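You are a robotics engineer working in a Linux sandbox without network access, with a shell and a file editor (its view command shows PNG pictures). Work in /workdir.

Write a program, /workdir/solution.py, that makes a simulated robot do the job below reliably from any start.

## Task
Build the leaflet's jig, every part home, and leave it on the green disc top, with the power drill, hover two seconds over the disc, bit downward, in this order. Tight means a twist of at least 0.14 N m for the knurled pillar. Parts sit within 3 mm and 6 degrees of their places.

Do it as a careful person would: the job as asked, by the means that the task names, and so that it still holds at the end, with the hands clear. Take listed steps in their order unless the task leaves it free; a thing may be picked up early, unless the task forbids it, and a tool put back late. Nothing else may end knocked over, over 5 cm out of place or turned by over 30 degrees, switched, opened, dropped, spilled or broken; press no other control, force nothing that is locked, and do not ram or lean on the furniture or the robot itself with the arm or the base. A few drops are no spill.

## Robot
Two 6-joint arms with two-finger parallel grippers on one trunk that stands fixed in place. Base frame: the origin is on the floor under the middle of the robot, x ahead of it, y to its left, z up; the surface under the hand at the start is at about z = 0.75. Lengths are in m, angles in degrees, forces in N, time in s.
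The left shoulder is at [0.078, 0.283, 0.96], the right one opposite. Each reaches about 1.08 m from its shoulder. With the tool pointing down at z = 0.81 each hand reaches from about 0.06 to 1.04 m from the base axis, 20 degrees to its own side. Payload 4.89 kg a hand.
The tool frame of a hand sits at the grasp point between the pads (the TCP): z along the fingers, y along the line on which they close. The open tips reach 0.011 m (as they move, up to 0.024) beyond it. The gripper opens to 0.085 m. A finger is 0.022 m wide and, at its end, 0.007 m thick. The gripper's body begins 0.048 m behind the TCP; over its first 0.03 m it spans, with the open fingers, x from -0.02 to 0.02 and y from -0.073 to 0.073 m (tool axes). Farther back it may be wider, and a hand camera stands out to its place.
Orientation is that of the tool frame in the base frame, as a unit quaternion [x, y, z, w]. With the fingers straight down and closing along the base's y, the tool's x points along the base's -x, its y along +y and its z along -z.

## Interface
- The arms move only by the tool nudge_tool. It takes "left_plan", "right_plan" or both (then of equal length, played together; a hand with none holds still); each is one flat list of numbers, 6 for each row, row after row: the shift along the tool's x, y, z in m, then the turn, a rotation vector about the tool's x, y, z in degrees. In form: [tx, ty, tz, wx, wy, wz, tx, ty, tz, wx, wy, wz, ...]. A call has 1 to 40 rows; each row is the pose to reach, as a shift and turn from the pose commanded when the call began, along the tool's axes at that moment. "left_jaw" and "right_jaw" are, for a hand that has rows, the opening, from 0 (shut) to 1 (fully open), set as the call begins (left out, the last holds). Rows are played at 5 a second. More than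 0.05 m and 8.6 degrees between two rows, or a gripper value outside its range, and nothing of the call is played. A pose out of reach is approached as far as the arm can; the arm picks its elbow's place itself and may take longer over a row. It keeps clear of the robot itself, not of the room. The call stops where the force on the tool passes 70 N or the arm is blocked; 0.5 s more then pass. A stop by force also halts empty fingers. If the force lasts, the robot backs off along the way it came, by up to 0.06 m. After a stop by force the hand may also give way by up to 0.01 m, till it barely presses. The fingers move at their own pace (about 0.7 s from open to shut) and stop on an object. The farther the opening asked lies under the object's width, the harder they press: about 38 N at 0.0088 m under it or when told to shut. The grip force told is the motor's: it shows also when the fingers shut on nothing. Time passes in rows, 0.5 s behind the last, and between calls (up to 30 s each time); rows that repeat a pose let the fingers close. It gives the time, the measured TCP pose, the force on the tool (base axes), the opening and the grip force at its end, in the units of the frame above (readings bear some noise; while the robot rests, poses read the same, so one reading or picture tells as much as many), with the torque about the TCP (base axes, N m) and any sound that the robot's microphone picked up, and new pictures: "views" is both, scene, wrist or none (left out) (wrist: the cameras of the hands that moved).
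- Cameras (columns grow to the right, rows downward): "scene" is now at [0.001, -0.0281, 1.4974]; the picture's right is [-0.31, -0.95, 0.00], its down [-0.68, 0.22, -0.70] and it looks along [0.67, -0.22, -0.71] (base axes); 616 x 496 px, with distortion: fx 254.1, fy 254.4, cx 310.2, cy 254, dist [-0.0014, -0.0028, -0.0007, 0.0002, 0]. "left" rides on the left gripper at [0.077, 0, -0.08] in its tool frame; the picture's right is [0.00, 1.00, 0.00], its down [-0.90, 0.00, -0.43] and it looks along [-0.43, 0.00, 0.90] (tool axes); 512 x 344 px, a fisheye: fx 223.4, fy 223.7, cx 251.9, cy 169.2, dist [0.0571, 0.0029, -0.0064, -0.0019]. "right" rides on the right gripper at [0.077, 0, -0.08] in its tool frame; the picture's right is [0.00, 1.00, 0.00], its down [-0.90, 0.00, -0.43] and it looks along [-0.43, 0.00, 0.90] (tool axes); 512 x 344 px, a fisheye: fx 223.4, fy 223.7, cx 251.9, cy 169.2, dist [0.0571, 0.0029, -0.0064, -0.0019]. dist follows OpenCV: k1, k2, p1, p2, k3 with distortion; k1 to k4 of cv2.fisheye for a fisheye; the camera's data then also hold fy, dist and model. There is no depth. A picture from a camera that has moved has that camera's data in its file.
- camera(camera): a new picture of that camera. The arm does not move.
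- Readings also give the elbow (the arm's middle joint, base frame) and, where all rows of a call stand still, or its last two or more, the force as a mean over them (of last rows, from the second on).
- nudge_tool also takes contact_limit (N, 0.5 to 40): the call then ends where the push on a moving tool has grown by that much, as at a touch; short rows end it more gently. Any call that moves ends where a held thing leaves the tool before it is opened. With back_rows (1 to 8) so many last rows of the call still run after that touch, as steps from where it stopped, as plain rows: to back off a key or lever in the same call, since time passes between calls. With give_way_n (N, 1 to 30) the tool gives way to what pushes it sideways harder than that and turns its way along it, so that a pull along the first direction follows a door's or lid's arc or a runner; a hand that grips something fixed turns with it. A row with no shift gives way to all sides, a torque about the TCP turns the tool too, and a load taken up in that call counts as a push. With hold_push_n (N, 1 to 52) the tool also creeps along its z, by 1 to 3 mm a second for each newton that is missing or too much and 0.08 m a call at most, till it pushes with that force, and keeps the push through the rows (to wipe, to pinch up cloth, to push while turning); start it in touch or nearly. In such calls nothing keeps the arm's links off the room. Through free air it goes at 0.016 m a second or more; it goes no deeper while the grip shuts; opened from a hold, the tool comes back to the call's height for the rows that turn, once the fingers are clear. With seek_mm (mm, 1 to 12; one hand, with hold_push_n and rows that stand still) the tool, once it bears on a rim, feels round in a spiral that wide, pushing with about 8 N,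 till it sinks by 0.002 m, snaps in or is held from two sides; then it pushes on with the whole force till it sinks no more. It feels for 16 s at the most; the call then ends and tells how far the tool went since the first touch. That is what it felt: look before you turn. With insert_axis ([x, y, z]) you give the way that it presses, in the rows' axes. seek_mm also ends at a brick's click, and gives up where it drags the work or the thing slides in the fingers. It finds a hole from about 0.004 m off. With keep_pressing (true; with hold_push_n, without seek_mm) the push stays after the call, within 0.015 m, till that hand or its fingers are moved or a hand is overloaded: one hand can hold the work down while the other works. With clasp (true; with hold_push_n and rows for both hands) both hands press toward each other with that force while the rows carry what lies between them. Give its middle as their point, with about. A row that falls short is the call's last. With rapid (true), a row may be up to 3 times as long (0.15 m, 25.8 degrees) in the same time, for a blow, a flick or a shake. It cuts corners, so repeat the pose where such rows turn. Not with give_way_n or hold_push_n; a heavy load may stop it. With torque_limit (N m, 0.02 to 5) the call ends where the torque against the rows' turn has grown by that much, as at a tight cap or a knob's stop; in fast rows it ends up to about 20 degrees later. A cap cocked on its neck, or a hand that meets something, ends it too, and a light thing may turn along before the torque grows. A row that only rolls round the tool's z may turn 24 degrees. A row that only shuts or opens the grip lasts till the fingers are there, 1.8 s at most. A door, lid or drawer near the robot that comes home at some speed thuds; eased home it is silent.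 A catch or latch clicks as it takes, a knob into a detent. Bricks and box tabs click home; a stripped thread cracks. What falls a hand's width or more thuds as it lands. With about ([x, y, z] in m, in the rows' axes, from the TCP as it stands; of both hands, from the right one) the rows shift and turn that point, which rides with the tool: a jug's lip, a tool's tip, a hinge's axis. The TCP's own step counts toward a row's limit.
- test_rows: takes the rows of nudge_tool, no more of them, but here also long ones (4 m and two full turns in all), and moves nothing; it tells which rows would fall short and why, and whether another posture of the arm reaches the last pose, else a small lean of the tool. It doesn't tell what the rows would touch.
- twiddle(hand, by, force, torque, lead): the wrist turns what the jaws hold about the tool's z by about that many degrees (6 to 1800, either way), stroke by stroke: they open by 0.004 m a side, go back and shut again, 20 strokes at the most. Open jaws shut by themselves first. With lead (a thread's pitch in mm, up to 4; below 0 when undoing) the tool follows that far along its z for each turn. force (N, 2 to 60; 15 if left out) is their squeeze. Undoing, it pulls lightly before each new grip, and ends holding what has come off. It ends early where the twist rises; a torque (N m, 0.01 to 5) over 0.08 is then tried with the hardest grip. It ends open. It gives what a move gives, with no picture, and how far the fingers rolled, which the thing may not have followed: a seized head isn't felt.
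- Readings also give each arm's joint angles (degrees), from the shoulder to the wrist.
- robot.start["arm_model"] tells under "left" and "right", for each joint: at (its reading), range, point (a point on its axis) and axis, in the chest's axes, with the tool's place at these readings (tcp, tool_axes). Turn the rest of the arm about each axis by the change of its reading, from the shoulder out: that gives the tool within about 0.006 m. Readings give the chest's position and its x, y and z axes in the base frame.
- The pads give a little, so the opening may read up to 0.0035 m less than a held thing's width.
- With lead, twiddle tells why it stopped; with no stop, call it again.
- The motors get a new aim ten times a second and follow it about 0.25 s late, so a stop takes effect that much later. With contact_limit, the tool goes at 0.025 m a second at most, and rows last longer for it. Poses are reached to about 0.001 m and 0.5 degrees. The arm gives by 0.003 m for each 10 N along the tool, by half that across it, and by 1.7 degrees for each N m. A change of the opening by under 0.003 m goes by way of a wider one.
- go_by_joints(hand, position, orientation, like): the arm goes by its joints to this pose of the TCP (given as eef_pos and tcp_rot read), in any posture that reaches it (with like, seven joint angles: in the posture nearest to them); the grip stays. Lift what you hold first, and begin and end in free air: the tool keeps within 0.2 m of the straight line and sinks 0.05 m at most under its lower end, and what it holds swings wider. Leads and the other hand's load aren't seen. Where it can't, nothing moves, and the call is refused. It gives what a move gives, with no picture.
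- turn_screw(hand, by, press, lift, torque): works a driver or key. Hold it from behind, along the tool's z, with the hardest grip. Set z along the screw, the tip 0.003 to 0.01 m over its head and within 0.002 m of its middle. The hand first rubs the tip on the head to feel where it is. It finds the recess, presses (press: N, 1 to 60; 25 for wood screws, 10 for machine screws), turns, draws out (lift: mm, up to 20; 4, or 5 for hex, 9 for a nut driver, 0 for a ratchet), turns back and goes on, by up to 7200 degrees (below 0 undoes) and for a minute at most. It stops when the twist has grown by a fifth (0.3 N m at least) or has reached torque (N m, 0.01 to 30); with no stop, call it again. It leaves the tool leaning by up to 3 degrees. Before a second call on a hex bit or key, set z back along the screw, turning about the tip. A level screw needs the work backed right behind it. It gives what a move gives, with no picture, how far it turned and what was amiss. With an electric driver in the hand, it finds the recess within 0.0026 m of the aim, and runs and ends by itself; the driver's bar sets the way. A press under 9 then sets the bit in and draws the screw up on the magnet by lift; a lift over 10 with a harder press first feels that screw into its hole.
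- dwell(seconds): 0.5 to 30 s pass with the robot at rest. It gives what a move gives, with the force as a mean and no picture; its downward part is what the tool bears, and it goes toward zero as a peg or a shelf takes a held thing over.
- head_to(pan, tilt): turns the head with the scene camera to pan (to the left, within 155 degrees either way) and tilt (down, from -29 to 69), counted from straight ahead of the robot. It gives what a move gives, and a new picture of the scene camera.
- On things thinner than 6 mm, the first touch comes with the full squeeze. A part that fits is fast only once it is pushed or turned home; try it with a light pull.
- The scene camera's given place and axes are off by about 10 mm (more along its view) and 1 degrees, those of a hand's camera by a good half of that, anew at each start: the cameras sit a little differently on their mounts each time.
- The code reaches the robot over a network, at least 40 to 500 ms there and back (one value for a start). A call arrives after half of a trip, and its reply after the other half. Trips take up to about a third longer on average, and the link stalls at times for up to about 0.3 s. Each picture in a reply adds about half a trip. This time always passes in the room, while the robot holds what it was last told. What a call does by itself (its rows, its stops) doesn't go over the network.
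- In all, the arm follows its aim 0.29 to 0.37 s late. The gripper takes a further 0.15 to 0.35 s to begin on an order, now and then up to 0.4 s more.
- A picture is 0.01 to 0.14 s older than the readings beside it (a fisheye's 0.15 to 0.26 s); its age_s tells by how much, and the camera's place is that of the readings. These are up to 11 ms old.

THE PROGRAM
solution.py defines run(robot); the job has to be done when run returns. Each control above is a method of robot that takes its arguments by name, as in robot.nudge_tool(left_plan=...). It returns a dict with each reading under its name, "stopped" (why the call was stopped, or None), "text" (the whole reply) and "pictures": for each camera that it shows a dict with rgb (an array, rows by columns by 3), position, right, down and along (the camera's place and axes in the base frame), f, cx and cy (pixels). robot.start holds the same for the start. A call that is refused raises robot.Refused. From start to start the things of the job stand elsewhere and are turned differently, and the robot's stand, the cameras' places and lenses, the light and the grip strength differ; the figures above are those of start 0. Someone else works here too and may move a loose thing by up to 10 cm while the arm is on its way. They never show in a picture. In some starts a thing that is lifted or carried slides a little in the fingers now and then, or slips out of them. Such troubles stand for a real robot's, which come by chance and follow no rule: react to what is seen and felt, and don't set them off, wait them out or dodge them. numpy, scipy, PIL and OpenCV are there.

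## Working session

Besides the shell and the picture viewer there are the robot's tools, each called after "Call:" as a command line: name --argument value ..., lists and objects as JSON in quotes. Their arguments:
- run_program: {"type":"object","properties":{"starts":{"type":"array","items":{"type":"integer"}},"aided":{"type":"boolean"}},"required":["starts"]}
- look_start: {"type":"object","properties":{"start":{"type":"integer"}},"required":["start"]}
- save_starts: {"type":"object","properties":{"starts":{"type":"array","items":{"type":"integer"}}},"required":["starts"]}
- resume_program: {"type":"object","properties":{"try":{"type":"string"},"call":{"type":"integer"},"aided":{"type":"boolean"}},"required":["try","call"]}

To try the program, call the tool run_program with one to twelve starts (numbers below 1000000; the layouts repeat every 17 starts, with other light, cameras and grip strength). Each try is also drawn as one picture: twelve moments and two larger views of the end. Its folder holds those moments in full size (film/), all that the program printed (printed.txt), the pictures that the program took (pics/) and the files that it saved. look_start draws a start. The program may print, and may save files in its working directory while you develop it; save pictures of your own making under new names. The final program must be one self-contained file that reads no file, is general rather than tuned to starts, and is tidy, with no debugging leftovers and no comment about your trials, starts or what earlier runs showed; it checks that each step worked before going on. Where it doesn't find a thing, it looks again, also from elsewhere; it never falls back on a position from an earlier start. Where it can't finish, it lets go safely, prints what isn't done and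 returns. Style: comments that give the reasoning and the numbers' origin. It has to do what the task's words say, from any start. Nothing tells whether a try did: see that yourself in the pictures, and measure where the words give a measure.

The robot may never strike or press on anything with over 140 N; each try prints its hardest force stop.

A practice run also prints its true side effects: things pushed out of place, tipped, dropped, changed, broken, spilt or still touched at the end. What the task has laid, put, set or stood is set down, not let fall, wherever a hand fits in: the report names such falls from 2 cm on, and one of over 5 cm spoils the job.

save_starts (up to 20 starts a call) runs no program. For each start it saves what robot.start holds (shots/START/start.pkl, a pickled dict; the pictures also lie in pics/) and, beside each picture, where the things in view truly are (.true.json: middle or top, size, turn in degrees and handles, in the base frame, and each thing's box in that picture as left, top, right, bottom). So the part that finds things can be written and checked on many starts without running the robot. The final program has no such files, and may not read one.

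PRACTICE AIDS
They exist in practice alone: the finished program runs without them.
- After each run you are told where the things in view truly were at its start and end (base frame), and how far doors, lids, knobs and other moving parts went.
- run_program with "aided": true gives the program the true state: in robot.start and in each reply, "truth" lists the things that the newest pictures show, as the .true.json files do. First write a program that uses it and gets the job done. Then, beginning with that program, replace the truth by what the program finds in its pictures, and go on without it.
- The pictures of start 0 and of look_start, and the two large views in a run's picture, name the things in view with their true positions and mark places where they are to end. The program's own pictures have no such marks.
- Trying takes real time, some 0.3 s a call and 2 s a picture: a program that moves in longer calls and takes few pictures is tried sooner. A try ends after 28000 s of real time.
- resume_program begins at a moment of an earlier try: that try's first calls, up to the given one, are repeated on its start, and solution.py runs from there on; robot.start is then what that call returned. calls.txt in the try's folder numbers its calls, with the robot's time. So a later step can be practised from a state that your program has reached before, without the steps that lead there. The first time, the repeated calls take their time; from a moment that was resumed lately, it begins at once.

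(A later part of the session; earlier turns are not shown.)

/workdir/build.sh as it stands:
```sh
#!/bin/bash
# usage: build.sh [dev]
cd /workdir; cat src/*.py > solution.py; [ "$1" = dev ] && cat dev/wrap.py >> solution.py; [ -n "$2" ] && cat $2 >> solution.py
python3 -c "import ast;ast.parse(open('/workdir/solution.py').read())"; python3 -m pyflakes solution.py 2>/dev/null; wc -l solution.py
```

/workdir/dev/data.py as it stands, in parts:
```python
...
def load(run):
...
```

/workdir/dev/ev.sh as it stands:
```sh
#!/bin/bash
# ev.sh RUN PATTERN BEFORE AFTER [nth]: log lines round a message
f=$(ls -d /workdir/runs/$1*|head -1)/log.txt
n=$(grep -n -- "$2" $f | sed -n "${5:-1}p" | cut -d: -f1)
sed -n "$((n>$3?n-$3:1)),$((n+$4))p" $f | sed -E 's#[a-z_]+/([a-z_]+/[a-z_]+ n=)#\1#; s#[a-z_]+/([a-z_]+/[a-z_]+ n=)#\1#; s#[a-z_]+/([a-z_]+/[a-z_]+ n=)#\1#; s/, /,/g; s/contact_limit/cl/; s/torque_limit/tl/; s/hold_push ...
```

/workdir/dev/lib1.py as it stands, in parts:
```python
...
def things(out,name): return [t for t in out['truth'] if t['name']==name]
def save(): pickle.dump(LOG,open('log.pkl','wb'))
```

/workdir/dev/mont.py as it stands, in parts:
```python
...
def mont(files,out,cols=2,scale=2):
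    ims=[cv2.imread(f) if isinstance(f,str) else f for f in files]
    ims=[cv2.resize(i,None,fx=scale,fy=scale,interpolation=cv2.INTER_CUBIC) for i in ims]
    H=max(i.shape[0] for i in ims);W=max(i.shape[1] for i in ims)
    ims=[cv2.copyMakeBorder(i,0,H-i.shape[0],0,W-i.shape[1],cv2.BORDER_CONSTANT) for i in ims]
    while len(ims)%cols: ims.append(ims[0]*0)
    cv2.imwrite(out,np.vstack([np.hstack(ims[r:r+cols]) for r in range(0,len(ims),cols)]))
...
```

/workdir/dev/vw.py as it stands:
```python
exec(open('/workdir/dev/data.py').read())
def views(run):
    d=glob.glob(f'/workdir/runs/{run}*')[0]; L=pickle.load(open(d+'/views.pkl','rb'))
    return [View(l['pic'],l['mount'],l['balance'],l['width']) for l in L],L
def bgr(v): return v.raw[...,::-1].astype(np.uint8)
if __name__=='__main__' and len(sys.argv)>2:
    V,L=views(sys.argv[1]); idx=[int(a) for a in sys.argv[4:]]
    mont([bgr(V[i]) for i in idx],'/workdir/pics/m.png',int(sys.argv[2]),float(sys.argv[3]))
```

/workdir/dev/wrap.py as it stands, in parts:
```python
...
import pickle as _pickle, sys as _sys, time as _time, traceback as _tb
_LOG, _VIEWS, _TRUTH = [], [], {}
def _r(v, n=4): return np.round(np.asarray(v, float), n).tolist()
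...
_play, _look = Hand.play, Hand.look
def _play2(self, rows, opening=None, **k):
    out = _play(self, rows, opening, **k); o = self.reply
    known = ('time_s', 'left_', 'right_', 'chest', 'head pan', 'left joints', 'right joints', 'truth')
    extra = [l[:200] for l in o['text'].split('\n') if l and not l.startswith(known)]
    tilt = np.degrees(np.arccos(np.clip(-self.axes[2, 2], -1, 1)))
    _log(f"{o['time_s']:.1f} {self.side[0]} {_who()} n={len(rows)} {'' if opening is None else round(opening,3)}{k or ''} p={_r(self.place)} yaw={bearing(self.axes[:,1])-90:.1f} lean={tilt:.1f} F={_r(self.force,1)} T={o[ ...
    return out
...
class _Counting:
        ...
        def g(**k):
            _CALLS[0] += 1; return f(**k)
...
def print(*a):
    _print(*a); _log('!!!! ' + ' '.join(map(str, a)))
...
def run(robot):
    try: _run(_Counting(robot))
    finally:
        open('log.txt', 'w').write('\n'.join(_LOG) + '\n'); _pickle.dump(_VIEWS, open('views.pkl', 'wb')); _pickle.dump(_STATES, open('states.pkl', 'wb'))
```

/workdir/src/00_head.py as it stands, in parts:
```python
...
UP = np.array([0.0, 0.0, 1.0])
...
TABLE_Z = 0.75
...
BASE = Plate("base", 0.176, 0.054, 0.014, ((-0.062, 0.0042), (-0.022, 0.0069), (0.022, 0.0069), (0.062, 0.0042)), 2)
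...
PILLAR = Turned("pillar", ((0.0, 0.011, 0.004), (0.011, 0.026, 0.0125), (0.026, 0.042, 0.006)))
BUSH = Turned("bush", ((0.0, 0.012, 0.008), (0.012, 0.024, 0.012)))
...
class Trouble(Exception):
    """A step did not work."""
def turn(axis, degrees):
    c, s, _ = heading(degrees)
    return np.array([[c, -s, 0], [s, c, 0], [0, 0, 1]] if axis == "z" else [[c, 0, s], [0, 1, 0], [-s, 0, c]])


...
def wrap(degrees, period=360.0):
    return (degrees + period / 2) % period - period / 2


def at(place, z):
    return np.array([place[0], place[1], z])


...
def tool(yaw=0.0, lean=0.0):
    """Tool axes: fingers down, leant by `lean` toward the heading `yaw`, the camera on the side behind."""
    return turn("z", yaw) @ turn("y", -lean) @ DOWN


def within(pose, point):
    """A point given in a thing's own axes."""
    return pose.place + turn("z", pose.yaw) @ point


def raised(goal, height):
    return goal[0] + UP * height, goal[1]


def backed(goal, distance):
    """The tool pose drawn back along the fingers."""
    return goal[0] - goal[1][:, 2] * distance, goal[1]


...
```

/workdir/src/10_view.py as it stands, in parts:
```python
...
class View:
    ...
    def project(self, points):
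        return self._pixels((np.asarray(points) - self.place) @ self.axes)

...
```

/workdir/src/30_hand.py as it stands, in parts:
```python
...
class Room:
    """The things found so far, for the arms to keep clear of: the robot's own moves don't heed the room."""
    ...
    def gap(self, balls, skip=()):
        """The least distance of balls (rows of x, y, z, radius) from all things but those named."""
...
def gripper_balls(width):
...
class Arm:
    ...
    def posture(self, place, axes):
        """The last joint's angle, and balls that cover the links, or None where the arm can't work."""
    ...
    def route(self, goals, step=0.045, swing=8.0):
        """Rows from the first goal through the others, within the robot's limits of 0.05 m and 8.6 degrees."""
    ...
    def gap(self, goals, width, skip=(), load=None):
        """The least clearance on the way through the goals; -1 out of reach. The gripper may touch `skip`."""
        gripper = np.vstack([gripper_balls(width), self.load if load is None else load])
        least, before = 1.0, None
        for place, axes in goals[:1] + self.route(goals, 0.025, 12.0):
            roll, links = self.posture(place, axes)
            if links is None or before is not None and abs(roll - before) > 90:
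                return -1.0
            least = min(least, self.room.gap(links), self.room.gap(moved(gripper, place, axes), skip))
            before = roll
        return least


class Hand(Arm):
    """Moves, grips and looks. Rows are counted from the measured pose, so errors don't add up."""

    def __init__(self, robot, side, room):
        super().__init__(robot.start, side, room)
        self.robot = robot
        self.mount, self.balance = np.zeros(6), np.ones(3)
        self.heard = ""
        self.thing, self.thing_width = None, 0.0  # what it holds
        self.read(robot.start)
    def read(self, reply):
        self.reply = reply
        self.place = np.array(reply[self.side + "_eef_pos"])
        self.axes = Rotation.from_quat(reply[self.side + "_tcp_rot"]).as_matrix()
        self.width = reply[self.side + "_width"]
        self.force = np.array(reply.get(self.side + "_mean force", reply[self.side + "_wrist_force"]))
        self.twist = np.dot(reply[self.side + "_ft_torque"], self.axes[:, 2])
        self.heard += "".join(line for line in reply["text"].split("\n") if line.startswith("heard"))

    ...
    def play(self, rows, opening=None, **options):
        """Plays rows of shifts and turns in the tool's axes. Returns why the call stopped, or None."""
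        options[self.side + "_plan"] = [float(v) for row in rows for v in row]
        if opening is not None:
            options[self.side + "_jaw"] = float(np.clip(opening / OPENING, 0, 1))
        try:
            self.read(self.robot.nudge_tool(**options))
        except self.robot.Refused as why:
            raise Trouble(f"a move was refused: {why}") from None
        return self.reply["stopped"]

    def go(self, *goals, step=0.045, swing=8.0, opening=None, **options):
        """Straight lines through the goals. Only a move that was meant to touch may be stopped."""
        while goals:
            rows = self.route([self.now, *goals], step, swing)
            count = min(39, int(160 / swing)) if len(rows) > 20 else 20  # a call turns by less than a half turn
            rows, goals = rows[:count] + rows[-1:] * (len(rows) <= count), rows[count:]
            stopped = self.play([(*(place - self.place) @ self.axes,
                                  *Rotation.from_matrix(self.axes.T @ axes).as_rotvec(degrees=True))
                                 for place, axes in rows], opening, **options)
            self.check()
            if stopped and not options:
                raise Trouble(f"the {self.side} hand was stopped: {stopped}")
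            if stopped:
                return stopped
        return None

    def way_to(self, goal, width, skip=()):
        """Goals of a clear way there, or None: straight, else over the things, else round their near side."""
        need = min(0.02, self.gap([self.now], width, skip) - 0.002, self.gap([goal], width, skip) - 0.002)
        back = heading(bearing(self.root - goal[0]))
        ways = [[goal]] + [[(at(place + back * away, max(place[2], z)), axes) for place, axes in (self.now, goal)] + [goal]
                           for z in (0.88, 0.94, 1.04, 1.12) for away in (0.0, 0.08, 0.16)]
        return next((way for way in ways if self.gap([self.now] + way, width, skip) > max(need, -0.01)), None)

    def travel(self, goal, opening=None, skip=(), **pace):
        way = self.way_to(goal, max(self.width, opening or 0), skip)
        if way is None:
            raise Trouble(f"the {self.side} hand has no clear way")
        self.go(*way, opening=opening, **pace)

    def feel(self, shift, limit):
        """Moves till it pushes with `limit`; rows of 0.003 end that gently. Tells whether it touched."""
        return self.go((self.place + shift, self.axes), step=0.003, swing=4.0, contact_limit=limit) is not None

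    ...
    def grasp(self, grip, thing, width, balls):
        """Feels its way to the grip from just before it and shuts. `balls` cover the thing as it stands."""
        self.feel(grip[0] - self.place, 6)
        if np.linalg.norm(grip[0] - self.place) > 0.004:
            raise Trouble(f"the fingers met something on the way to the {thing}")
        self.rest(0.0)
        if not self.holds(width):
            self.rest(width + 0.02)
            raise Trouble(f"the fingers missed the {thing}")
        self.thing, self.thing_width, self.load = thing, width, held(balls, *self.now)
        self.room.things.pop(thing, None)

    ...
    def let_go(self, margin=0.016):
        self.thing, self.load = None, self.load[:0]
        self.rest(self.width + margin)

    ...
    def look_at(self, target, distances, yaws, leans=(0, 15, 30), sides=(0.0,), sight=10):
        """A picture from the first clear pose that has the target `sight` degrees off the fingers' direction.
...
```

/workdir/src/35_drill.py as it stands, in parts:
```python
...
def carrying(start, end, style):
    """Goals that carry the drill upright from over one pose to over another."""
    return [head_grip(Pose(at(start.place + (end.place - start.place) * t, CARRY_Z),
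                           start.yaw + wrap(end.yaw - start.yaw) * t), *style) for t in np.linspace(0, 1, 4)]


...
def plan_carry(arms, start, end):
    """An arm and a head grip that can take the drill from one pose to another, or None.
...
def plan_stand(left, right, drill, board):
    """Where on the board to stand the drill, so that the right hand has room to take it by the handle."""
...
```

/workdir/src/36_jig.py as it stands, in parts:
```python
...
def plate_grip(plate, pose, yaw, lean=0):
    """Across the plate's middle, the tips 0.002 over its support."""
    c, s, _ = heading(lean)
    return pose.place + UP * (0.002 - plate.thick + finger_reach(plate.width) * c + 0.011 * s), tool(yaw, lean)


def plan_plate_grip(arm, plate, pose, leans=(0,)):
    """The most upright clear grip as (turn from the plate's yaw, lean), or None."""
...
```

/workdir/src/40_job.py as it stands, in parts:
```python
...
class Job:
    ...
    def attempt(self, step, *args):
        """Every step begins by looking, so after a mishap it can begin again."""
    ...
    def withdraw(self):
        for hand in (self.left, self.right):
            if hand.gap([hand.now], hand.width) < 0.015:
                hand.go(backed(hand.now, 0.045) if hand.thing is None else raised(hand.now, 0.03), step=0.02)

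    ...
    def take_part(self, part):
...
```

```bash
cd /workdir && cat > dev/inhand.py <<'EOF'
import sys,glob,pickle,numpy as np
for run in sys.argv[1:]:
  for d in sorted(glob.glob(f'/workdir/runs/{run}*')):
    L=pickle.load(open(d+'/views.pkl','rb')); out=[]
    for i,l in enumerate(L):
        for t in l['truth'] or []:
            if 'centre' in t and 'tilt' in t:
                o=(np.array(t['centre'])-l['place'])@l['axes']
                if np.linalg.norm(o)<0.045: out.append(f"v{i} {t['name'].split()[-1]} {np.round(o*1000).astype(int).tolist()} {t['tilt']}".replace(', ',','))
    print(d.split('/')[-1],' | '.join(out))
EOF
python3 dev/inhand.py 012 013; dev/ev.sh 013_start3 "no clear way" 8 1
```

```text
012_start0 v15 pillar [1,0,16] 1 | v16 pillar [1,0,16] 0
012_start1 v16 pillar [2,0,16] 2 | v17 pillar [3,0,15] 1 | v22 pillar [3,6,26] 116 | v23 pillar [3,6,27] 115 | v24 pillar [4,6,25] 115 | v25 pillar [3,6,25] 115
012_start6 v13 pillar [2,0,17] 1 | v14 pillar [2,0,17] 2 | v17 pillar [0,0,17] 2 | v18 pillar [1,0,17] 2 | v21 bridge [3,0,19] 0 | v22 bridge [2,0,19] 0 | v25 bush [1,0,28] 0 | v26 bush [1,0,28] 0 | v29 bush [1,1,25] 2 | v30 bush [1,0,25] 2 | v33 bridge [4,-2,37] 0 | v33 bush [-18,-1,31] 0 | v33 bush [26,-1,31] 0 | v36 bridge [2,-1,36] 0 | v36 bush [24,-2,30] 0 | v36 bush [-20,-2,30] 0
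013_start2 v17 pillar [-2,0,17] 0 | v18 pillar [-2,0,18] 0 | v21 pillar [0,0,18] 0 | v22 pillar [0,0,17] 0 | v25 bridge [0,0,21] 0 | v26 bridge [1,0,21] 0 | v27 bridge [0,0,21] 0 | v28 bridge [0,0,22] 0 | v29 bridge [1,0,21] 0 | v30 bridge [1,0,21] 0 | v31 bridge [1,0,22] 0 | v32 bridge [1,0,21] 0
013_start3 v15 pillar [1,0,16] 1 | v16 pillar [1,0,16] 1 | v19 pillar [2,0,16] 0 | v20 pillar [1,0,16] 0 | v23 bridge [1,0,20] 0 | v24 bridge [1,0,20] 0 | v27 bush [2,0,26] 0 | v28 bush [2,0,26] 0 | v31 bush [1,0,26] 0 | v32 bush [1,0,27] 0 | v34 bridge [0,-2,37] 0 | v34 bush [22,-3,31] 0 | v34 bush [-22,-2,31] 0
013_start4 v15 pillar [2,0,16] 1 | v16 pillar [1,0,17] 1 | v19 pillar [0,0,15] 0 | v20 pillar [1,0,15] 0 | v26 bridge [-1,0,18] 0 | v27 bridge [0,0,18] 1 | v28 bridge [-1,0,18] 0 | v29 bridge [-1,-1,19] 0 | v30 bridge [-1,0,18] 0 | v31 bridge [-1,0,19] 0
013_start5 v18 pillar [0,0,17] 0 | v19 pillar [0,0,17] 0
013_start6 v13 pillar [1,-1,16] 2 | v14 pillar [0,-1,16] 2 | v17 pillar [1,0,16] 1 | v18 pillar [2,0,15] 1 | v21 bridge [4,0,17] 1 | v22 bridge [3,0,17] 0 | v25 bush [0,0,26] 0 | v26 bush [0,0,26] 1 | v29 bush [0,0,26] 2 | v30 bush [0,0,25] 2 | v31 bush [0,0,26] 2 | v33 bridge [2,0,37] 0 | v33 bush [-20,-1,31] 0 | v33 bush [24,0,31] 0 | v37 bridge [-3,-2,37] 0 | v37 bush [19,-1,31] 0 | v37 bush [-24,-2,31] 0 | v45 drill [-34,2,-11] 96
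013_start7 v13 pillar [-1,0,16] 0 | v14 pillar [0,0,17] 0 | v17 pillar [0,1,16] 1 | v18 pillar [0,0,15] 1 | v21 bridge [2,0,19] 1 | v22 bridge [1,1,20] 0 | v23 bridge [2,0,19] 1 | v24 bridge [1,1,20] 1 | v25 bridge [2,-1,19] 0 | v26 bridge [2,0,19] 1 | v27 bridge [1,0,19] 1 | v28 bridge [2,0,19] 0 | v31 bush [1,0,27] 0 | v32 bush [1,0,28] 0 | v35 bush [-2,0,26] 1 | v36 bush [-2,0,26] 0 | v39 bridge [-4,-2,40] 0 | v39 bush [18,-2,34] 0 | v39 bush [-26,-2,34] 0 | v41 bridge [1,-3,37] 0 | v41 bush [-21,-3,31] 0 | v41 bush [23,-3,31] 0
TRUE jig bridge [0.652,0.208,0.804] yaw -142.0 tilt 0
TRUE knurled pillar [0.603,0.169,0.794] yaw -97.0 tilt 0
TRUE drill bush [0.669,0.221,0.81] yaw -143.0 tilt 0
TRUE knurled pillar [0.7,0.246,0.794] yaw 112.0 tilt 0
TRUE drill bush [0.634,0.194,0.81] yaw -28.0 tilt 0
TRUE jig board [0.692,0.26,0.76] yaw -90.0 tilt 0
fit_plates [('bridge','[0.6517,0.2099,0.811] -141.4')]  share 0.34
fit_plates [('bridge','[0.6517,0.21,0.811] 38.6')]  share 0.33
!!!! jig to disc: the right hand has no clear way
437.4 r travel/go n=2  p=[0.6332,0.2716,0.9078] yaw=38.8 lean=15.3 F=[-0.5,0.5,-0.1] T=[-0.02,-0.03,0.0] w=0.0851 g=0.1 
```

```bash
cd /workdir && cat > dev/state.py <<'EOF'
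exec(open('/workdir/dev/vw.py').read().split("if __name__")[0])
exec(compile(open('/workdir/src/40_job.py').read(),'40_job','exec'))
def state(run,i):
    d=glob.glob(f'/workdir/runs/{run}*')[0]; S=pickle.load(open(d+'/states.pkl','rb'))
    name,a,t,calls,job,room,hands=S[i]
    J=Job.__new__(Job); J.room=Room(); vars(J.room).update(eval(room)); vars(J).update(eval(job))
    for side,h in zip(('left','right'),hands):
        H=Hand.__new__(Hand); vars(H).update(eval(h)); H.room=J.room; setattr(J,side,H)
    return J
EOF
cat > /tmp/t.py <<'EOF'
exec(open('/workdir/dev/state.py').read())
J=state('013_start3',8); h=J.right
print(J.room.things.keys(), J.plates, J.drill)
h.place,h.axes=np.array([0.6332,0.2716,0.9078]),tool(38.8,15)
st=plan_plate_grip(h,BASE,J.plates[BASE],(0,10,20)); print(st)
p=J.plates[BASE]; g=backed(plate_grip(BASE,p,p.yaw+st[0],st[1]),0.05)
print(h.gap([h.now],.085),h.gap([g],.085),h.gap([h.now,g],.085),h.posture(*h.now)[0],h.posture(*g)[0], np.linalg.norm(g[0]-h.root))
J=state('013_start7',9)
s=plan_stand(J.left,J.right,J.drill,J.board); arm,style=plan_carry((J.left,J.right),J.drill,s); print(s,arm.side,style,[round(arm.posture(*g)[0]) for g in carrying(J.drill,s,style)])
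print(pickle.load(open(glob.glob('/workdir/shots/*/start.pkl')[0],'rb'))['arm_model']['left']['range'])
EOF
python3 /tmp/t.py
```

```text
dict_keys(['board', 'drill', 'base', 'bridge']) {Plate(name='base', length=0.176, width=0.054, thick=0.014, holes=((-0.062, 0.0042), (-0.022, 0.0069), (0.022, 0.0069), (0.062, 0.0042)), channel=2): Pose(place=array([0.6518, 0.2091, 0.784 ]), yaw=-141.2387564565013), Plate(name='bridge', length=0.16, width=0.04, thick=0.012, holes=((-0.062, 0.0064), (-0.022, 0.0081), (0.022, 0.0081), (0.062, 0.0064)), channel=0): Pose(place=array([0.6518, 0.2091, 0.811 ]), yaw=-141.2387564565013)} Pose(place=array([0.8531, 0.0374, 0.75  ]), yaw=151.0985091827309)
(180.0, 0)
0.05159430207620867 0.021943017924758515 0.019315607985726145 3.094585488968405 -0.9254226557075813 0.8717855280216582
Pose(place=array([0.6573, 0.2513, 0.77  ]), yaw=131.47373395525653) left (45, 180, 6) [146, 169, -167, -134]
[[-170.0, 170.0], [-95.0, 112.0], [0.0, 0.0], [2.0, 164.0], [-66.0, 273.0], [-170.0, 170.0], [-175.0, 175.0]]
```

```bash
cd /workdir && python3 - <<'EOF'
def sub(path, a, b):
    s=open(path).read()
    assert a in s, (path, a)
    open(path,'w').write(s.replace(a,b,1))
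H='src/30_hand.py'
sub(H,'''        need = min(0.02, self.gap([self.now], width, skip) - 0.002, self.gap([goal], width, skip) - 0.002)
''','''        ends = min(self.gap([self.now], width, skip), self.gap([goal], width, skip)) - 0.002
''')
sub(H,'''        return next((way for way in ways if self.gap([self.now] + way, width, skip) > max(need, -0.01)), None)
''','''        return next((way for need in (0.02, 0.008) for way in ways
                     if self.gap([self.now] + way, width, skip) > np.clip(ends, -0.01, need)), None)
''')
sub(H,'''        gripper = np.vstack([gripper_balls(width), self.load if load is None else load])
        least, before = 1.0, None
''','''        gripper = np.vstack([gripper_balls(width), self.load if load is None else load])
        rolls = [self.posture(*goal)[0] for goal in goals]
        if load is not None and np.any(abs(np.diff(rolls)) >= 120):  # the wrist would unwind and tip the load
            return -1.0
        least, before = 1.0, None
''')
sub(H,'''    """Moves, grips and looks. Rows are counted from the measured pose, so errors don't add up."""''','''    """Moves, grips and looks."""''')
sub(H,'''        self.axes = Rotation.from_quat(reply[self.side + "_tcp_rot"]).as_matrix()
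''','''        self.axes = Rotation.from_quat(reply[self.side + "_tcp_rot"]).as_matrix()
        self.aim = self.now  # the commanded pose, from which the robot counts its rows
''')
sub(H,'''        try:
            self.read(self.robot.nudge_tool(**options))
        except self.robot.Refused as why:
            raise Trouble(f"a move was refused: {why}") from None
        return self.reply["stopped"]
''','''        place, axes = self.aim
        place, axes = place + axes @ rows[-1][:3], axes @ Rotation.from_rotvec(rows[-1][3:], degrees=True).as_matrix()
        try:
            self.read(self.robot.nudge_tool(**options))
        except self.robot.Refused as why:
            raise Trouble(f"a move was refused: {why}") from None
        # Each move ends with a fresh error of about 0.001, so the measured place only slowly corrects the aim.
        if not self.reply["stopped"] and "hold_push_n" not in options and np.linalg.norm(place - self.place) < 0.01:
            self.aim = place + (self.place - place) * 0.25, axes
        return self.reply["stopped"]
''')
sub(H,'''            rows = self.route([self.now, *goals], step, swing)
''','''            start, start_axes = self.aim
            rows = self.route([self.aim, *goals], step, swing)
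''')
sub(H,'''            stopped = self.play([(*(place - self.place) @ self.axes,
                                  *Rotation.from_matrix(self.axes.T @ axes).as_rotvec(degrees=True))
''','''            stopped = self.play([(*(place - start) @ start_axes,
                                  *Rotation.from_matrix(start_axes.T @ axes).as_rotvec(degrees=True))
''')
sub(H,'''        return self.go((self.place + shift, self.axes), step=0.003''','''        return self.go((self.aim[0] + shift, self.aim[1]), step=0.003''')
sub(H,'''        self.feel(grip[0] - self.place, 6)
        if np.linalg.norm(grip[0] - self.place) > 0.004:''','''        if self.feel(grip[0] - self.aim[0], 6) and (grip[0] - self.place) @ grip[1][:, 2] > 0.004:''')
sub('dev/wrap.py',"""    out = _play(self, rows, opening, **k); o = self.reply
""","""    meant = self.aim[0] + self.aim[1] @ rows[-1][:3]
    out = _play(self, rows, opening, **k); o = self.reply
    if not out and 'hold_push_n' not in k: _ERR.append((np.linalg.norm(rows[-1][:3]), *(self.place - meant)))
""")
sub('dev/wrap.py',"_LOG, _VIEWS, _TRUTH = [], [], {}","_LOG, _VIEWS, _TRUTH, _ERR = [], [], {}, []")
sub('dev/wrap.py',"open('log.txt', 'w')","np.save('err.npy', np.array(_ERR)); open('log.txt', 'w')")
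EOF
cat > dev/ex7.py <<'EOF'
def _run(robot):
    job = Job(robot); h = job.left
    job.attempt(job.survey)
    rng = np.random.default_rng(int(abs(robot.start['left_eef_pos'][0]) * 1e4))
    b = job.board
    for n, part in enumerate((BUSH, PILLAR, BUSH, PILLAR)):
        try:
            job.take_part(part)
            spot = [within(b, (-0.06, 0.07, 0)), within(b, (-0.065, -0.02, 0)), at(within(b, (-0.16, 0.0, 0)), TABLE_Z), at(within(b, (-0.07, -0.19, 0)), TABLE_Z)][(n + rng.integers(2) * 0) % 4]
            lean = rng.choice([50, 60]); yaw = rng.uniform(-80, 50)
            axes = tool(yaw, lean) @ turn('z', 180)
            if h.posture(spot, axes)[1] is None: axes = tool(yaw, 40)
            goal = spot + UP * rng.uniform(0.03, 0.05) - axes[:, 2] * 0.02, axes
            h.travel(raised(goal, 0.05)); h.go(goal); h.let_go(); h.go(raised(h.now, 0.06))
        except Trouble as e:
            print(e); h.let_go(); job.withdraw()
    for y in (0.1, -0.05, -0.2):
        h.look_at(b.place + (-0.1, y, 0), (0.27, 0.33, 0.4), (0, -30))
    found = {}
    for v in _VIEWS[-3:]:
        for t in v['truth']:
            if t['name'] in ('knurled pillar', 'drill bush'): found[tuple(t['centre'])] = t
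    for c in found:
        c = np.array(c)
        h.look_at(c, (0.16, 0.2, 0.27), (0,), (0,), sight=0)
        h.look_at(c, (0.16, 0.2, 0.27), (-45,), (0,), sight=30)
        h.look_at(c, (0.16, 0.2, 0.27), (45,), (0,), sight=30)
EOF
./build.sh dev dev/ex7.py
```

```text
1432 solution.py
```

Call:
run_program --starts '[8,9,10,11]' --aided true

```text
start 8: the program ran to its end; ended at 176 s after 101 calls; force stops 0; side effects: none; picture: runs/016_start8/film.png
truly, at the start (base frame, m): green disc top top [0.836, -0.462, 0.997], turned 0.0 degrees; jig base middle [0.815, 0.16, 0.777], turned -90.0 degrees; jig bridge middle [0.732, 0.16, 0.776], turned -90.0 degrees; knurled pillar middle [0.655, 0.255, 0.78], turned 0.0 degrees; drill bush middle [0.543, 0.099, 0.762], turned 2.0 degrees; knurled pillar middle [0.552, 0.145, 0.771], turned -159.0 degrees; drill bush middle [0.578, -0.082, 0.762], turned 64.0 degrees; power drill middle [1.02, -0.025, 0.888], turned 150.0 degrees; round green disc middle [0.836, -0.462, 0.888], turned 0.0 degrees
truly, at the end (base frame, m): green disc top top [0.836, -0.462, 0.997], turned 0.0 degrees; jig base middle [0.815, 0.16, 0.777], turned -90.0 degrees; jig bridge middle [0.732, 0.16, 0.776], turned -90.0 degrees; knurled pillar middle [0.698, 0.136, 0.786], turned 162.0 degrees; drill bush middle [0.555, 0.186, 0.762], turned 17.0 degrees; knurled pillar middle [0.525, 0.127, 0.763], turned 173.0 degrees; drill bush middle [0.682, 0.23, 0.78], turned -176.0 degrees; power drill middle [1.02, -0.025, 0.888], turned 150.0 degrees; round green disc middle [0.836, -0.462, 0.888], turned 0.0 degrees; jig board middle [0.74, 0.16, 0.76], turned -90.0 degrees; drill chuck middle [0.912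, 0.038, 0.948], turned to 0.0 degrees (shut 0.0, open 360.0); battery release button middle [0.953, 0.014, 0.787], turned to -0.0 degrees (shut 0.0, open 12.0); drill torque collar middle [0.945, 0.019, 0.948], turned to 240.0 degrees (shut 0.0, open 240.0); drill battery middle [1.005, -0.016, 0.776], turned 150.0 degrees
truly, parts that move: drill chuck turns from 0 (shut) to 360 (open) degrees: 0 at the start, 0 to 0 on the way, 0 at the end; drill torque collar turns from 0 (shut) to 240 (open) degrees: 240 at the start, 240 to 240 on the way, 240 at the end; battery release button turns from 0 (shut) to 12 (open) degrees: -0 at the start, -0 to -0 on the way, -0 at the end; drill speed switch slides from 0 (shut) to 12 (open) mm: 0 at the start, 0 to 0 on the way, 0 at the end; drill trigger slides from 0 (shut) to 9 (open) mm: -0 at the start, -0 to -0 on the way, -0 at the end; drill direction switch slides from -5 (shut) to 5 (open) mm: 5 at the start, 5 to 5 on the way, 5 at the end
the pillar 2 slipped out of the fingers

start 9: the program ran to its end; ended at 189 s after 102 calls; force stops 0; side effects: none; picture: runs/016_start9/film.png
truly, at the start (base frame, m): green disc top top [0.775, -0.36, 0.997], turned 3.0 degrees; jig base middle [0.765, 0.26, 0.777], turned -90.0 degrees; jig bridge middle [0.682, 0.26, 0.776], turned -90.0 degrees; knurled pillar middle [0.605, 0.355, 0.78], turned 0.0 degrees; drill bush middle [0.546, 0.061, 0.762], turned -2.0 degrees; knurled pillar middle [0.605, 0.295, 0.78], turned 0.0 degrees; drill bush middle [0.505, 0.187, 0.762], turned -106.0 degrees; power drill middle [0.956, 0.083, 0.888], turned -164.0 degrees; round green disc middle [0.775, -0.36, 0.888], turned 3.0 degrees
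truly, at the end (base frame, m): green disc top top [0.775, -0.36, 0.997], turned 3.0 degrees; jig base middle [0.765, 0.26, 0.777], turned -90.0 degrees; jig bridge middle [0.682, 0.26, 0.776], turned -90.0 degrees; knurled pillar middle [0.605, 0.355, 0.78], turned 0.0 degrees; drill bush middle [0.492, 0.261, 0.762], turned 3.0 degrees; knurled pillar middle [0.608, 0.081, 0.763], turned -7.0 degrees; drill bush middle [0.639, 0.332, 0.78], turned 163.0 degrees; power drill middle [0.956, 0.083, 0.888], turned -164.0 degrees; round green disc middle [0.775, -0.36, 0.888], turned 3.0 degrees; jig board middle [0.69, 0.26, 0.76], turned -90.0 degrees; drill chuck middle [0.836, 0.048, 0.948], turned to 0.0 degrees (shut 0.0, open 360.0); battery release button middle [0.881, 0.061, 0.787], turned to -0.0 degrees (shut 0.0, open 12.0); drill torque collar middle [0.873, 0.058, 0.948], turned to 240.0 degrees (shut 0.0, open 240.0); drill battery middle [0.939, 0.078, 0.776], turned -164.0 degrees; drill speed switch middle [0.941, 0.078, 0.982], slid to 0.0 (shut 0.0, open 0.012)
truly, parts that move: drill chuck turns from 0 (shut) to 360 (open) degrees: 0 at the start, 0 to 0 on the way, 0 at the end; drill torque collar turns from 0 (shut) to 240 (open) degrees: 240 at the start, 240 to 240 on the way, 240 at the end; drill speed switch slides from 0 (shut) to 12 (open) mm: 0 at the start, 0 to 0 on the way, 0 at the end; battery release button turns from 0 (shut) to 12 (open) degrees: -0 at the start, -0 to -0 on the way, -0 at the end; drill trigger slides from 0 (shut) to 9 (open) mm: -0 at the start, -0 to -0 on the way, -0 at the end; drill direction switch slides from -5 (shut) to 5 (open) mm: 5 at the start, 5 to 5 on the way, 5 at the end
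the fingers met something on the way to the pillar 1

start 10: the program ran to its end; ended at 163 s after 97 calls; force stops 0; side effects: none; picture: runs/016_start10/film.png
truly, at the start (base frame, m): green disc top top [0.764, -0.382, 0.997], turned 1.0 degrees; jig base middle [0.765, 0.26, 0.777], turned -90.0 degrees; jig bridge middle [0.682, 0.26, 0.776], turned -90.0 degrees; knurled pillar middle [0.514, 0.24, 0.771], turned 105.0 degrees; drill bush middle [0.529, 0.07, 0.762], turned -48.0 degrees; knurled pillar middle [0.605, 0.295, 0.78], turned 0.0 degrees; drill bush middle [0.505, 0.356, 0.762], turned 32.0 degrees; power drill middle [0.951, 0.043, 0.888], turned 161.0 degrees; round green disc middle [0.764, -0.382, 0.888], turned 1.0 degrees
truly, at the end (base frame, m): green disc top top [0.764, -0.382, 0.997], turned 1.0 degrees; jig base middle [0.765, 0.26, 0.777], turned -90.0 degrees; jig bridge middle [0.682, 0.26, 0.776], turned -90.0 degrees; knurled pillar middle [0.514, 0.24, 0.771], turned 105.0 degrees; drill bush middle [0.63, 0.33, 0.781], turned -82.0 degrees; knurled pillar middle [0.604, 0.072, 0.763], turned -91.0 degrees; drill bush middle [0.504, 0.357, 0.762], turned 16.0 degrees; power drill middle [0.951, 0.043, 0.888], turned 161.0 degrees; round green disc middle [0.764, -0.382, 0.888], turned 1.0 degrees; jig board middle [0.69, 0.26, 0.76], turned -90.0 degrees; drill chuck middle [0.833, 0.083, 0.948], turned to 0.0 degrees (shut 0.0, open 360.0)
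truly, parts that move: drill chuck turns from 0 (shut) to 360 (open) degrees: 0 at the start, 0 to 0 on the way, 0 at the end; drill torque collar turns from 0 (shut) to 240 (open) degrees: 240 at the start, 240 to 240 on the way, 240 at the end; drill speed switch slides from 0 (shut) to 12 (open) mm: 0 at the start, 0 to 0 on the way, 0 at the end; drill trigger slides from 0 (shut) to 9 (open) mm: -0 at the start, -0 to -0 on the way, -0 at the end; battery release button turns from 0 (shut) to 12 (open) degrees: -0 at the start, -0 to -0 on the way, -0 at the end; drill direction switch slides from -5 (shut) to 5 (open) mm: 5 at the start, 5 to 5 on the way, 5 at the end
the fingers met something on the way to the pillar 1
the left hand has no clear way

start 11: the program ran to its end; ended at 204 s after 99 calls; force stops 0; side effects: none; picture: runs/016_start11/film.png
truly, at the start (base frame, m): green disc top top [0.756, -0.433, 0.997], turned 2.0 degrees; jig base middle [0.765, 0.26, 0.777], turned -90.0 degrees; jig bridge middle [0.682, 0.26, 0.776], turned -90.0 degrees; knurled pillar middle [0.489, 0.335, 0.771], turned -150.0 degrees; drill bush middle [0.527, 0.142, 0.762], turned 80.0 degrees; knurled pillar middle [0.511, 0.402, 0.771], turned 26.0 degrees; drill bush middle [0.5, 0.193, 0.762], turned -101.0 degrees; power drill middle [0.918, 0.062, 0.888], turned 176.0 degrees; round green disc middle [0.757, -0.433, 0.888], turned 2.0 degrees
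truly, at the end (base frame, m): green disc top top [0.756, -0.433, 0.997], turned 2.0 degrees; jig base middle [0.765, 0.26, 0.777], turned -90.0 degrees; jig bridge middle [0.682, 0.26, 0.776], turned -90.0 degrees; knurled pillar middle [0.604, 0.058, 0.763], turned 127.0 degrees; drill bush middle [0.554, 0.143, 0.766], turned 109.0 degrees; knurled pillar middle [0.592, 0.245, 0.783], turned -14.0 degrees; drill bush middle [0.623, 0.326, 0.78], turned -72.0 degrees; power drill middle [0.918, 0.062, 0.888], turned 176.0 degrees; round green disc middle [0.757, -0.433, 0.888], turned 2.0 degrees; jig board middle [0.69, 0.26, 0.76], turned -90.0 degrees; drill chuck middle [0.794, 0.069, 0.948], turned to 0.0 degrees (shut 0.0, open 360.0); battery release button middle [0.841, 0.066, 0.787], turned to -0.0 degrees (shut 0.0, open 12.0); drill torque collar middle [0.832, 0.067, 0.948], turned to 240.0 degrees (shut 0.0, open 240.0); drill trigger middle [0.887, 0.064, 0.897], slid to -0.0 (shut 0.0, open 0.009); drill battery middle [0.9, 0.063, 0.776], turned 176.0 degrees; drill speed switch middle [0.902, 0.063, 0.982], slid to 0.0 (shut 0.0, open 0.012)
truly, parts that move: drill chuck turns from 0 (shut) to 360 (open) degrees: 0 at the start, 0 to 0 on the way, 0 at the end; drill torque collar turns from 0 (shut) to 240 (open) degrees: 240 at the start, 240 to 240 on the way, 240 at the end; drill speed switch slides from 0 (shut) to 12 (open) mm: 0 at the start, 0 to 0 on the way, 0 at the end; drill trigger slides from 0 (shut) to 9 (open) mm: -0 at the start, -0 to -0 on the way, -0 at the end; battery release button turns from 0 (shut) to 12 (open) degrees: -0 at the start, -0 to -0 on the way, -0 at the end; drill direction switch slides from -5 (shut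) to 5 (open) mm: 5 at the start, 5 to 5 on the way, 5 at the end
the bush 2 slipped out of the fingers
```

```bash
cd /workdir; for s in 8 11; do dev/ev.sh 016_start$s "slipped" 4 0 | cut -c1-170; done; python3 - <<'EOF'
exec(open('/workdir/dev/vw.py').read().split("if __name__")[0])
E=np.vstack([np.load(f) for f in glob.glob('runs/016*/err.npy')])
for lo,hi in ((0,.001),(.001,.04),(.04,.1),(.1,1)):
    m=(E[:,0]>=lo)&(E[:,0]<hi); print(lo,m.sum(),np.sqrt((E[m,1:]**2).mean(0))*1000, abs(E[m,1:]).max(0)*1000)
ims=[]
for s in (8,9,10,11):
    V,L=views(f'016_start{s}')
    k=len(L)-12
    for j in range(4):
        tr=[t for t in L[k+3*j]['truth'] if t['name'] in('knurled pillar','drill bush')]
        v=V[k+3*j]; t=min(tr,key=lambda t:np.linalg.norm(v.project(t['centre'])-[252,70]))
        print(s,t['name'],t['centre'],t['tilt'],end=' | ')
        for i in range(3):
            v=V[k+3*j+i]; p=v.project(np.array(t['centre'])).astype(int)
            im=cv2.copyMakeBorder(bgr(v),50,50,50,50,0)[p[1]+10:p[1]+90,p[0]+10:p[0]+90]
            ims.append(im if im.shape[:2]==(80,80) else np.zeros((80,80,3),np.uint8))
    print()
mont(ims,'pics/m.png',12,1.6)
EOF
```

```text
126.4 l approach_part/go n=3  p=[0.5317,0.1282,0.8167] yaw=0.1 lean=0.2 F=[0.1,-0.4,0.2] T=[0.0,-0.01,0.02] w=0.0464 g=0.2 
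129.4 l feel/go n=11 {'cl': 6} p=[0.5314,0.1289,0.787] yaw=0.1 lean=0.2 F=[0.3,0.7,0.0] T=[-0.03,0.03,0.02] w=0.0464 g=0.1 
131.4 l grasp/rest n=3 0.0 p=[0.532,0.1288,0.7897] yaw=0.0 lean=0.0 F=[-0.2,0.2,3.7] T=[-0.02,0.04,-0.01] w=0.0245 g=36.2 
133.0 l take_part/go n=4  p=[0.5313,0.1279,0.8363] yaw=0.1 lean=0.2 F=[0.4,-0.4,-0.5] T=[0.0,-0.03,0.0] w=0.014 g=37.5 
!!!! the pillar 2 slipped out of the fingers
116.3 l approach_part/go n=3  p=[0.5273,0.141,0.8178] yaw=-90.2 lean=0.1 F=[0.1,-0.1,0.2] T=[0.0,0.0,-0.02] w=0.0458 g=0.1 
119.7 l feel/go n=11 {'cl': 6} p=[0.5277,0.1407,0.7876] yaw=-90.2 lean=0.1 F=[-0.4,0.3,0.0] T=[-0.01,0.02,-0.04] w=0.0458 g=0.1 
121.9 l grasp/rest n=3 0.0 p=[0.5277,0.1407,0.7877] yaw=-90.2 lean=0.1 F=[-0.2,-0.1,0.2] T=[0.01,-0.03,0.0] w=0.0235 g=26.3 
123.8 l take_part/go n=4  p=[0.5276,0.1407,0.838] yaw=-90.2 lean=0.1 F=[-0.4,-1.0,-1.0] T=[0.0,0.0,0.0] w=0.0 g=20.9 
!!!! the bush 2 slipped out of the fingers
0 30 [0.4134 0.2926 0.5991] [1.2382 0.8754 2.7   ]
0.001 49 [0.5184 0.3993 0.4674] [1.6509 0.8798 1.9051]
0.04 98 [0.6655 0.5482 0.6224] [1.8809 1.6213 2.1   ]
0.1 84 [1.0014 0.7769 0.9147] [3.0716 2.9    2.9   ]
8 knurled pillar [0.698, 0.136, 0.786] 51 | 8 drill bush [0.555, 0.186, 0.762] 180 | 8 knurled pillar [0.525, 0.127, 0.763] 90 | 8 drill bush [0.682, 0.23, 0.78] 71 | 
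9 knurled pillar [0.605, 0.355, 0.78] 0 | 9 drill bush [0.492, 0.261, 0.762] 180 | 9 knurled pillar [0.608, 0.081, 0.763] 90 | 9 drill bush [0.639, 0.332, 0.78] 71 | 
10 knurled pillar [0.514, 0.24, 0.771] 0 | 10 drill bush [0.63, 0.33, 0.781] 90 | 10 knurled pillar [0.604, 0.072, 0.763] 90 | 10 drill bush [0.504, 0.357, 0.762] 0 | 
11 knurled pillar [0.604, 0.058, 0.763] 90 | 11 drill bush [0.554, 0.143, 0.766] 149 | 11 knurled pillar [0.592, 0.245, 0.783] 116 | 11 drill bush [0.623, 0.326, 0.78] 71 | 
```

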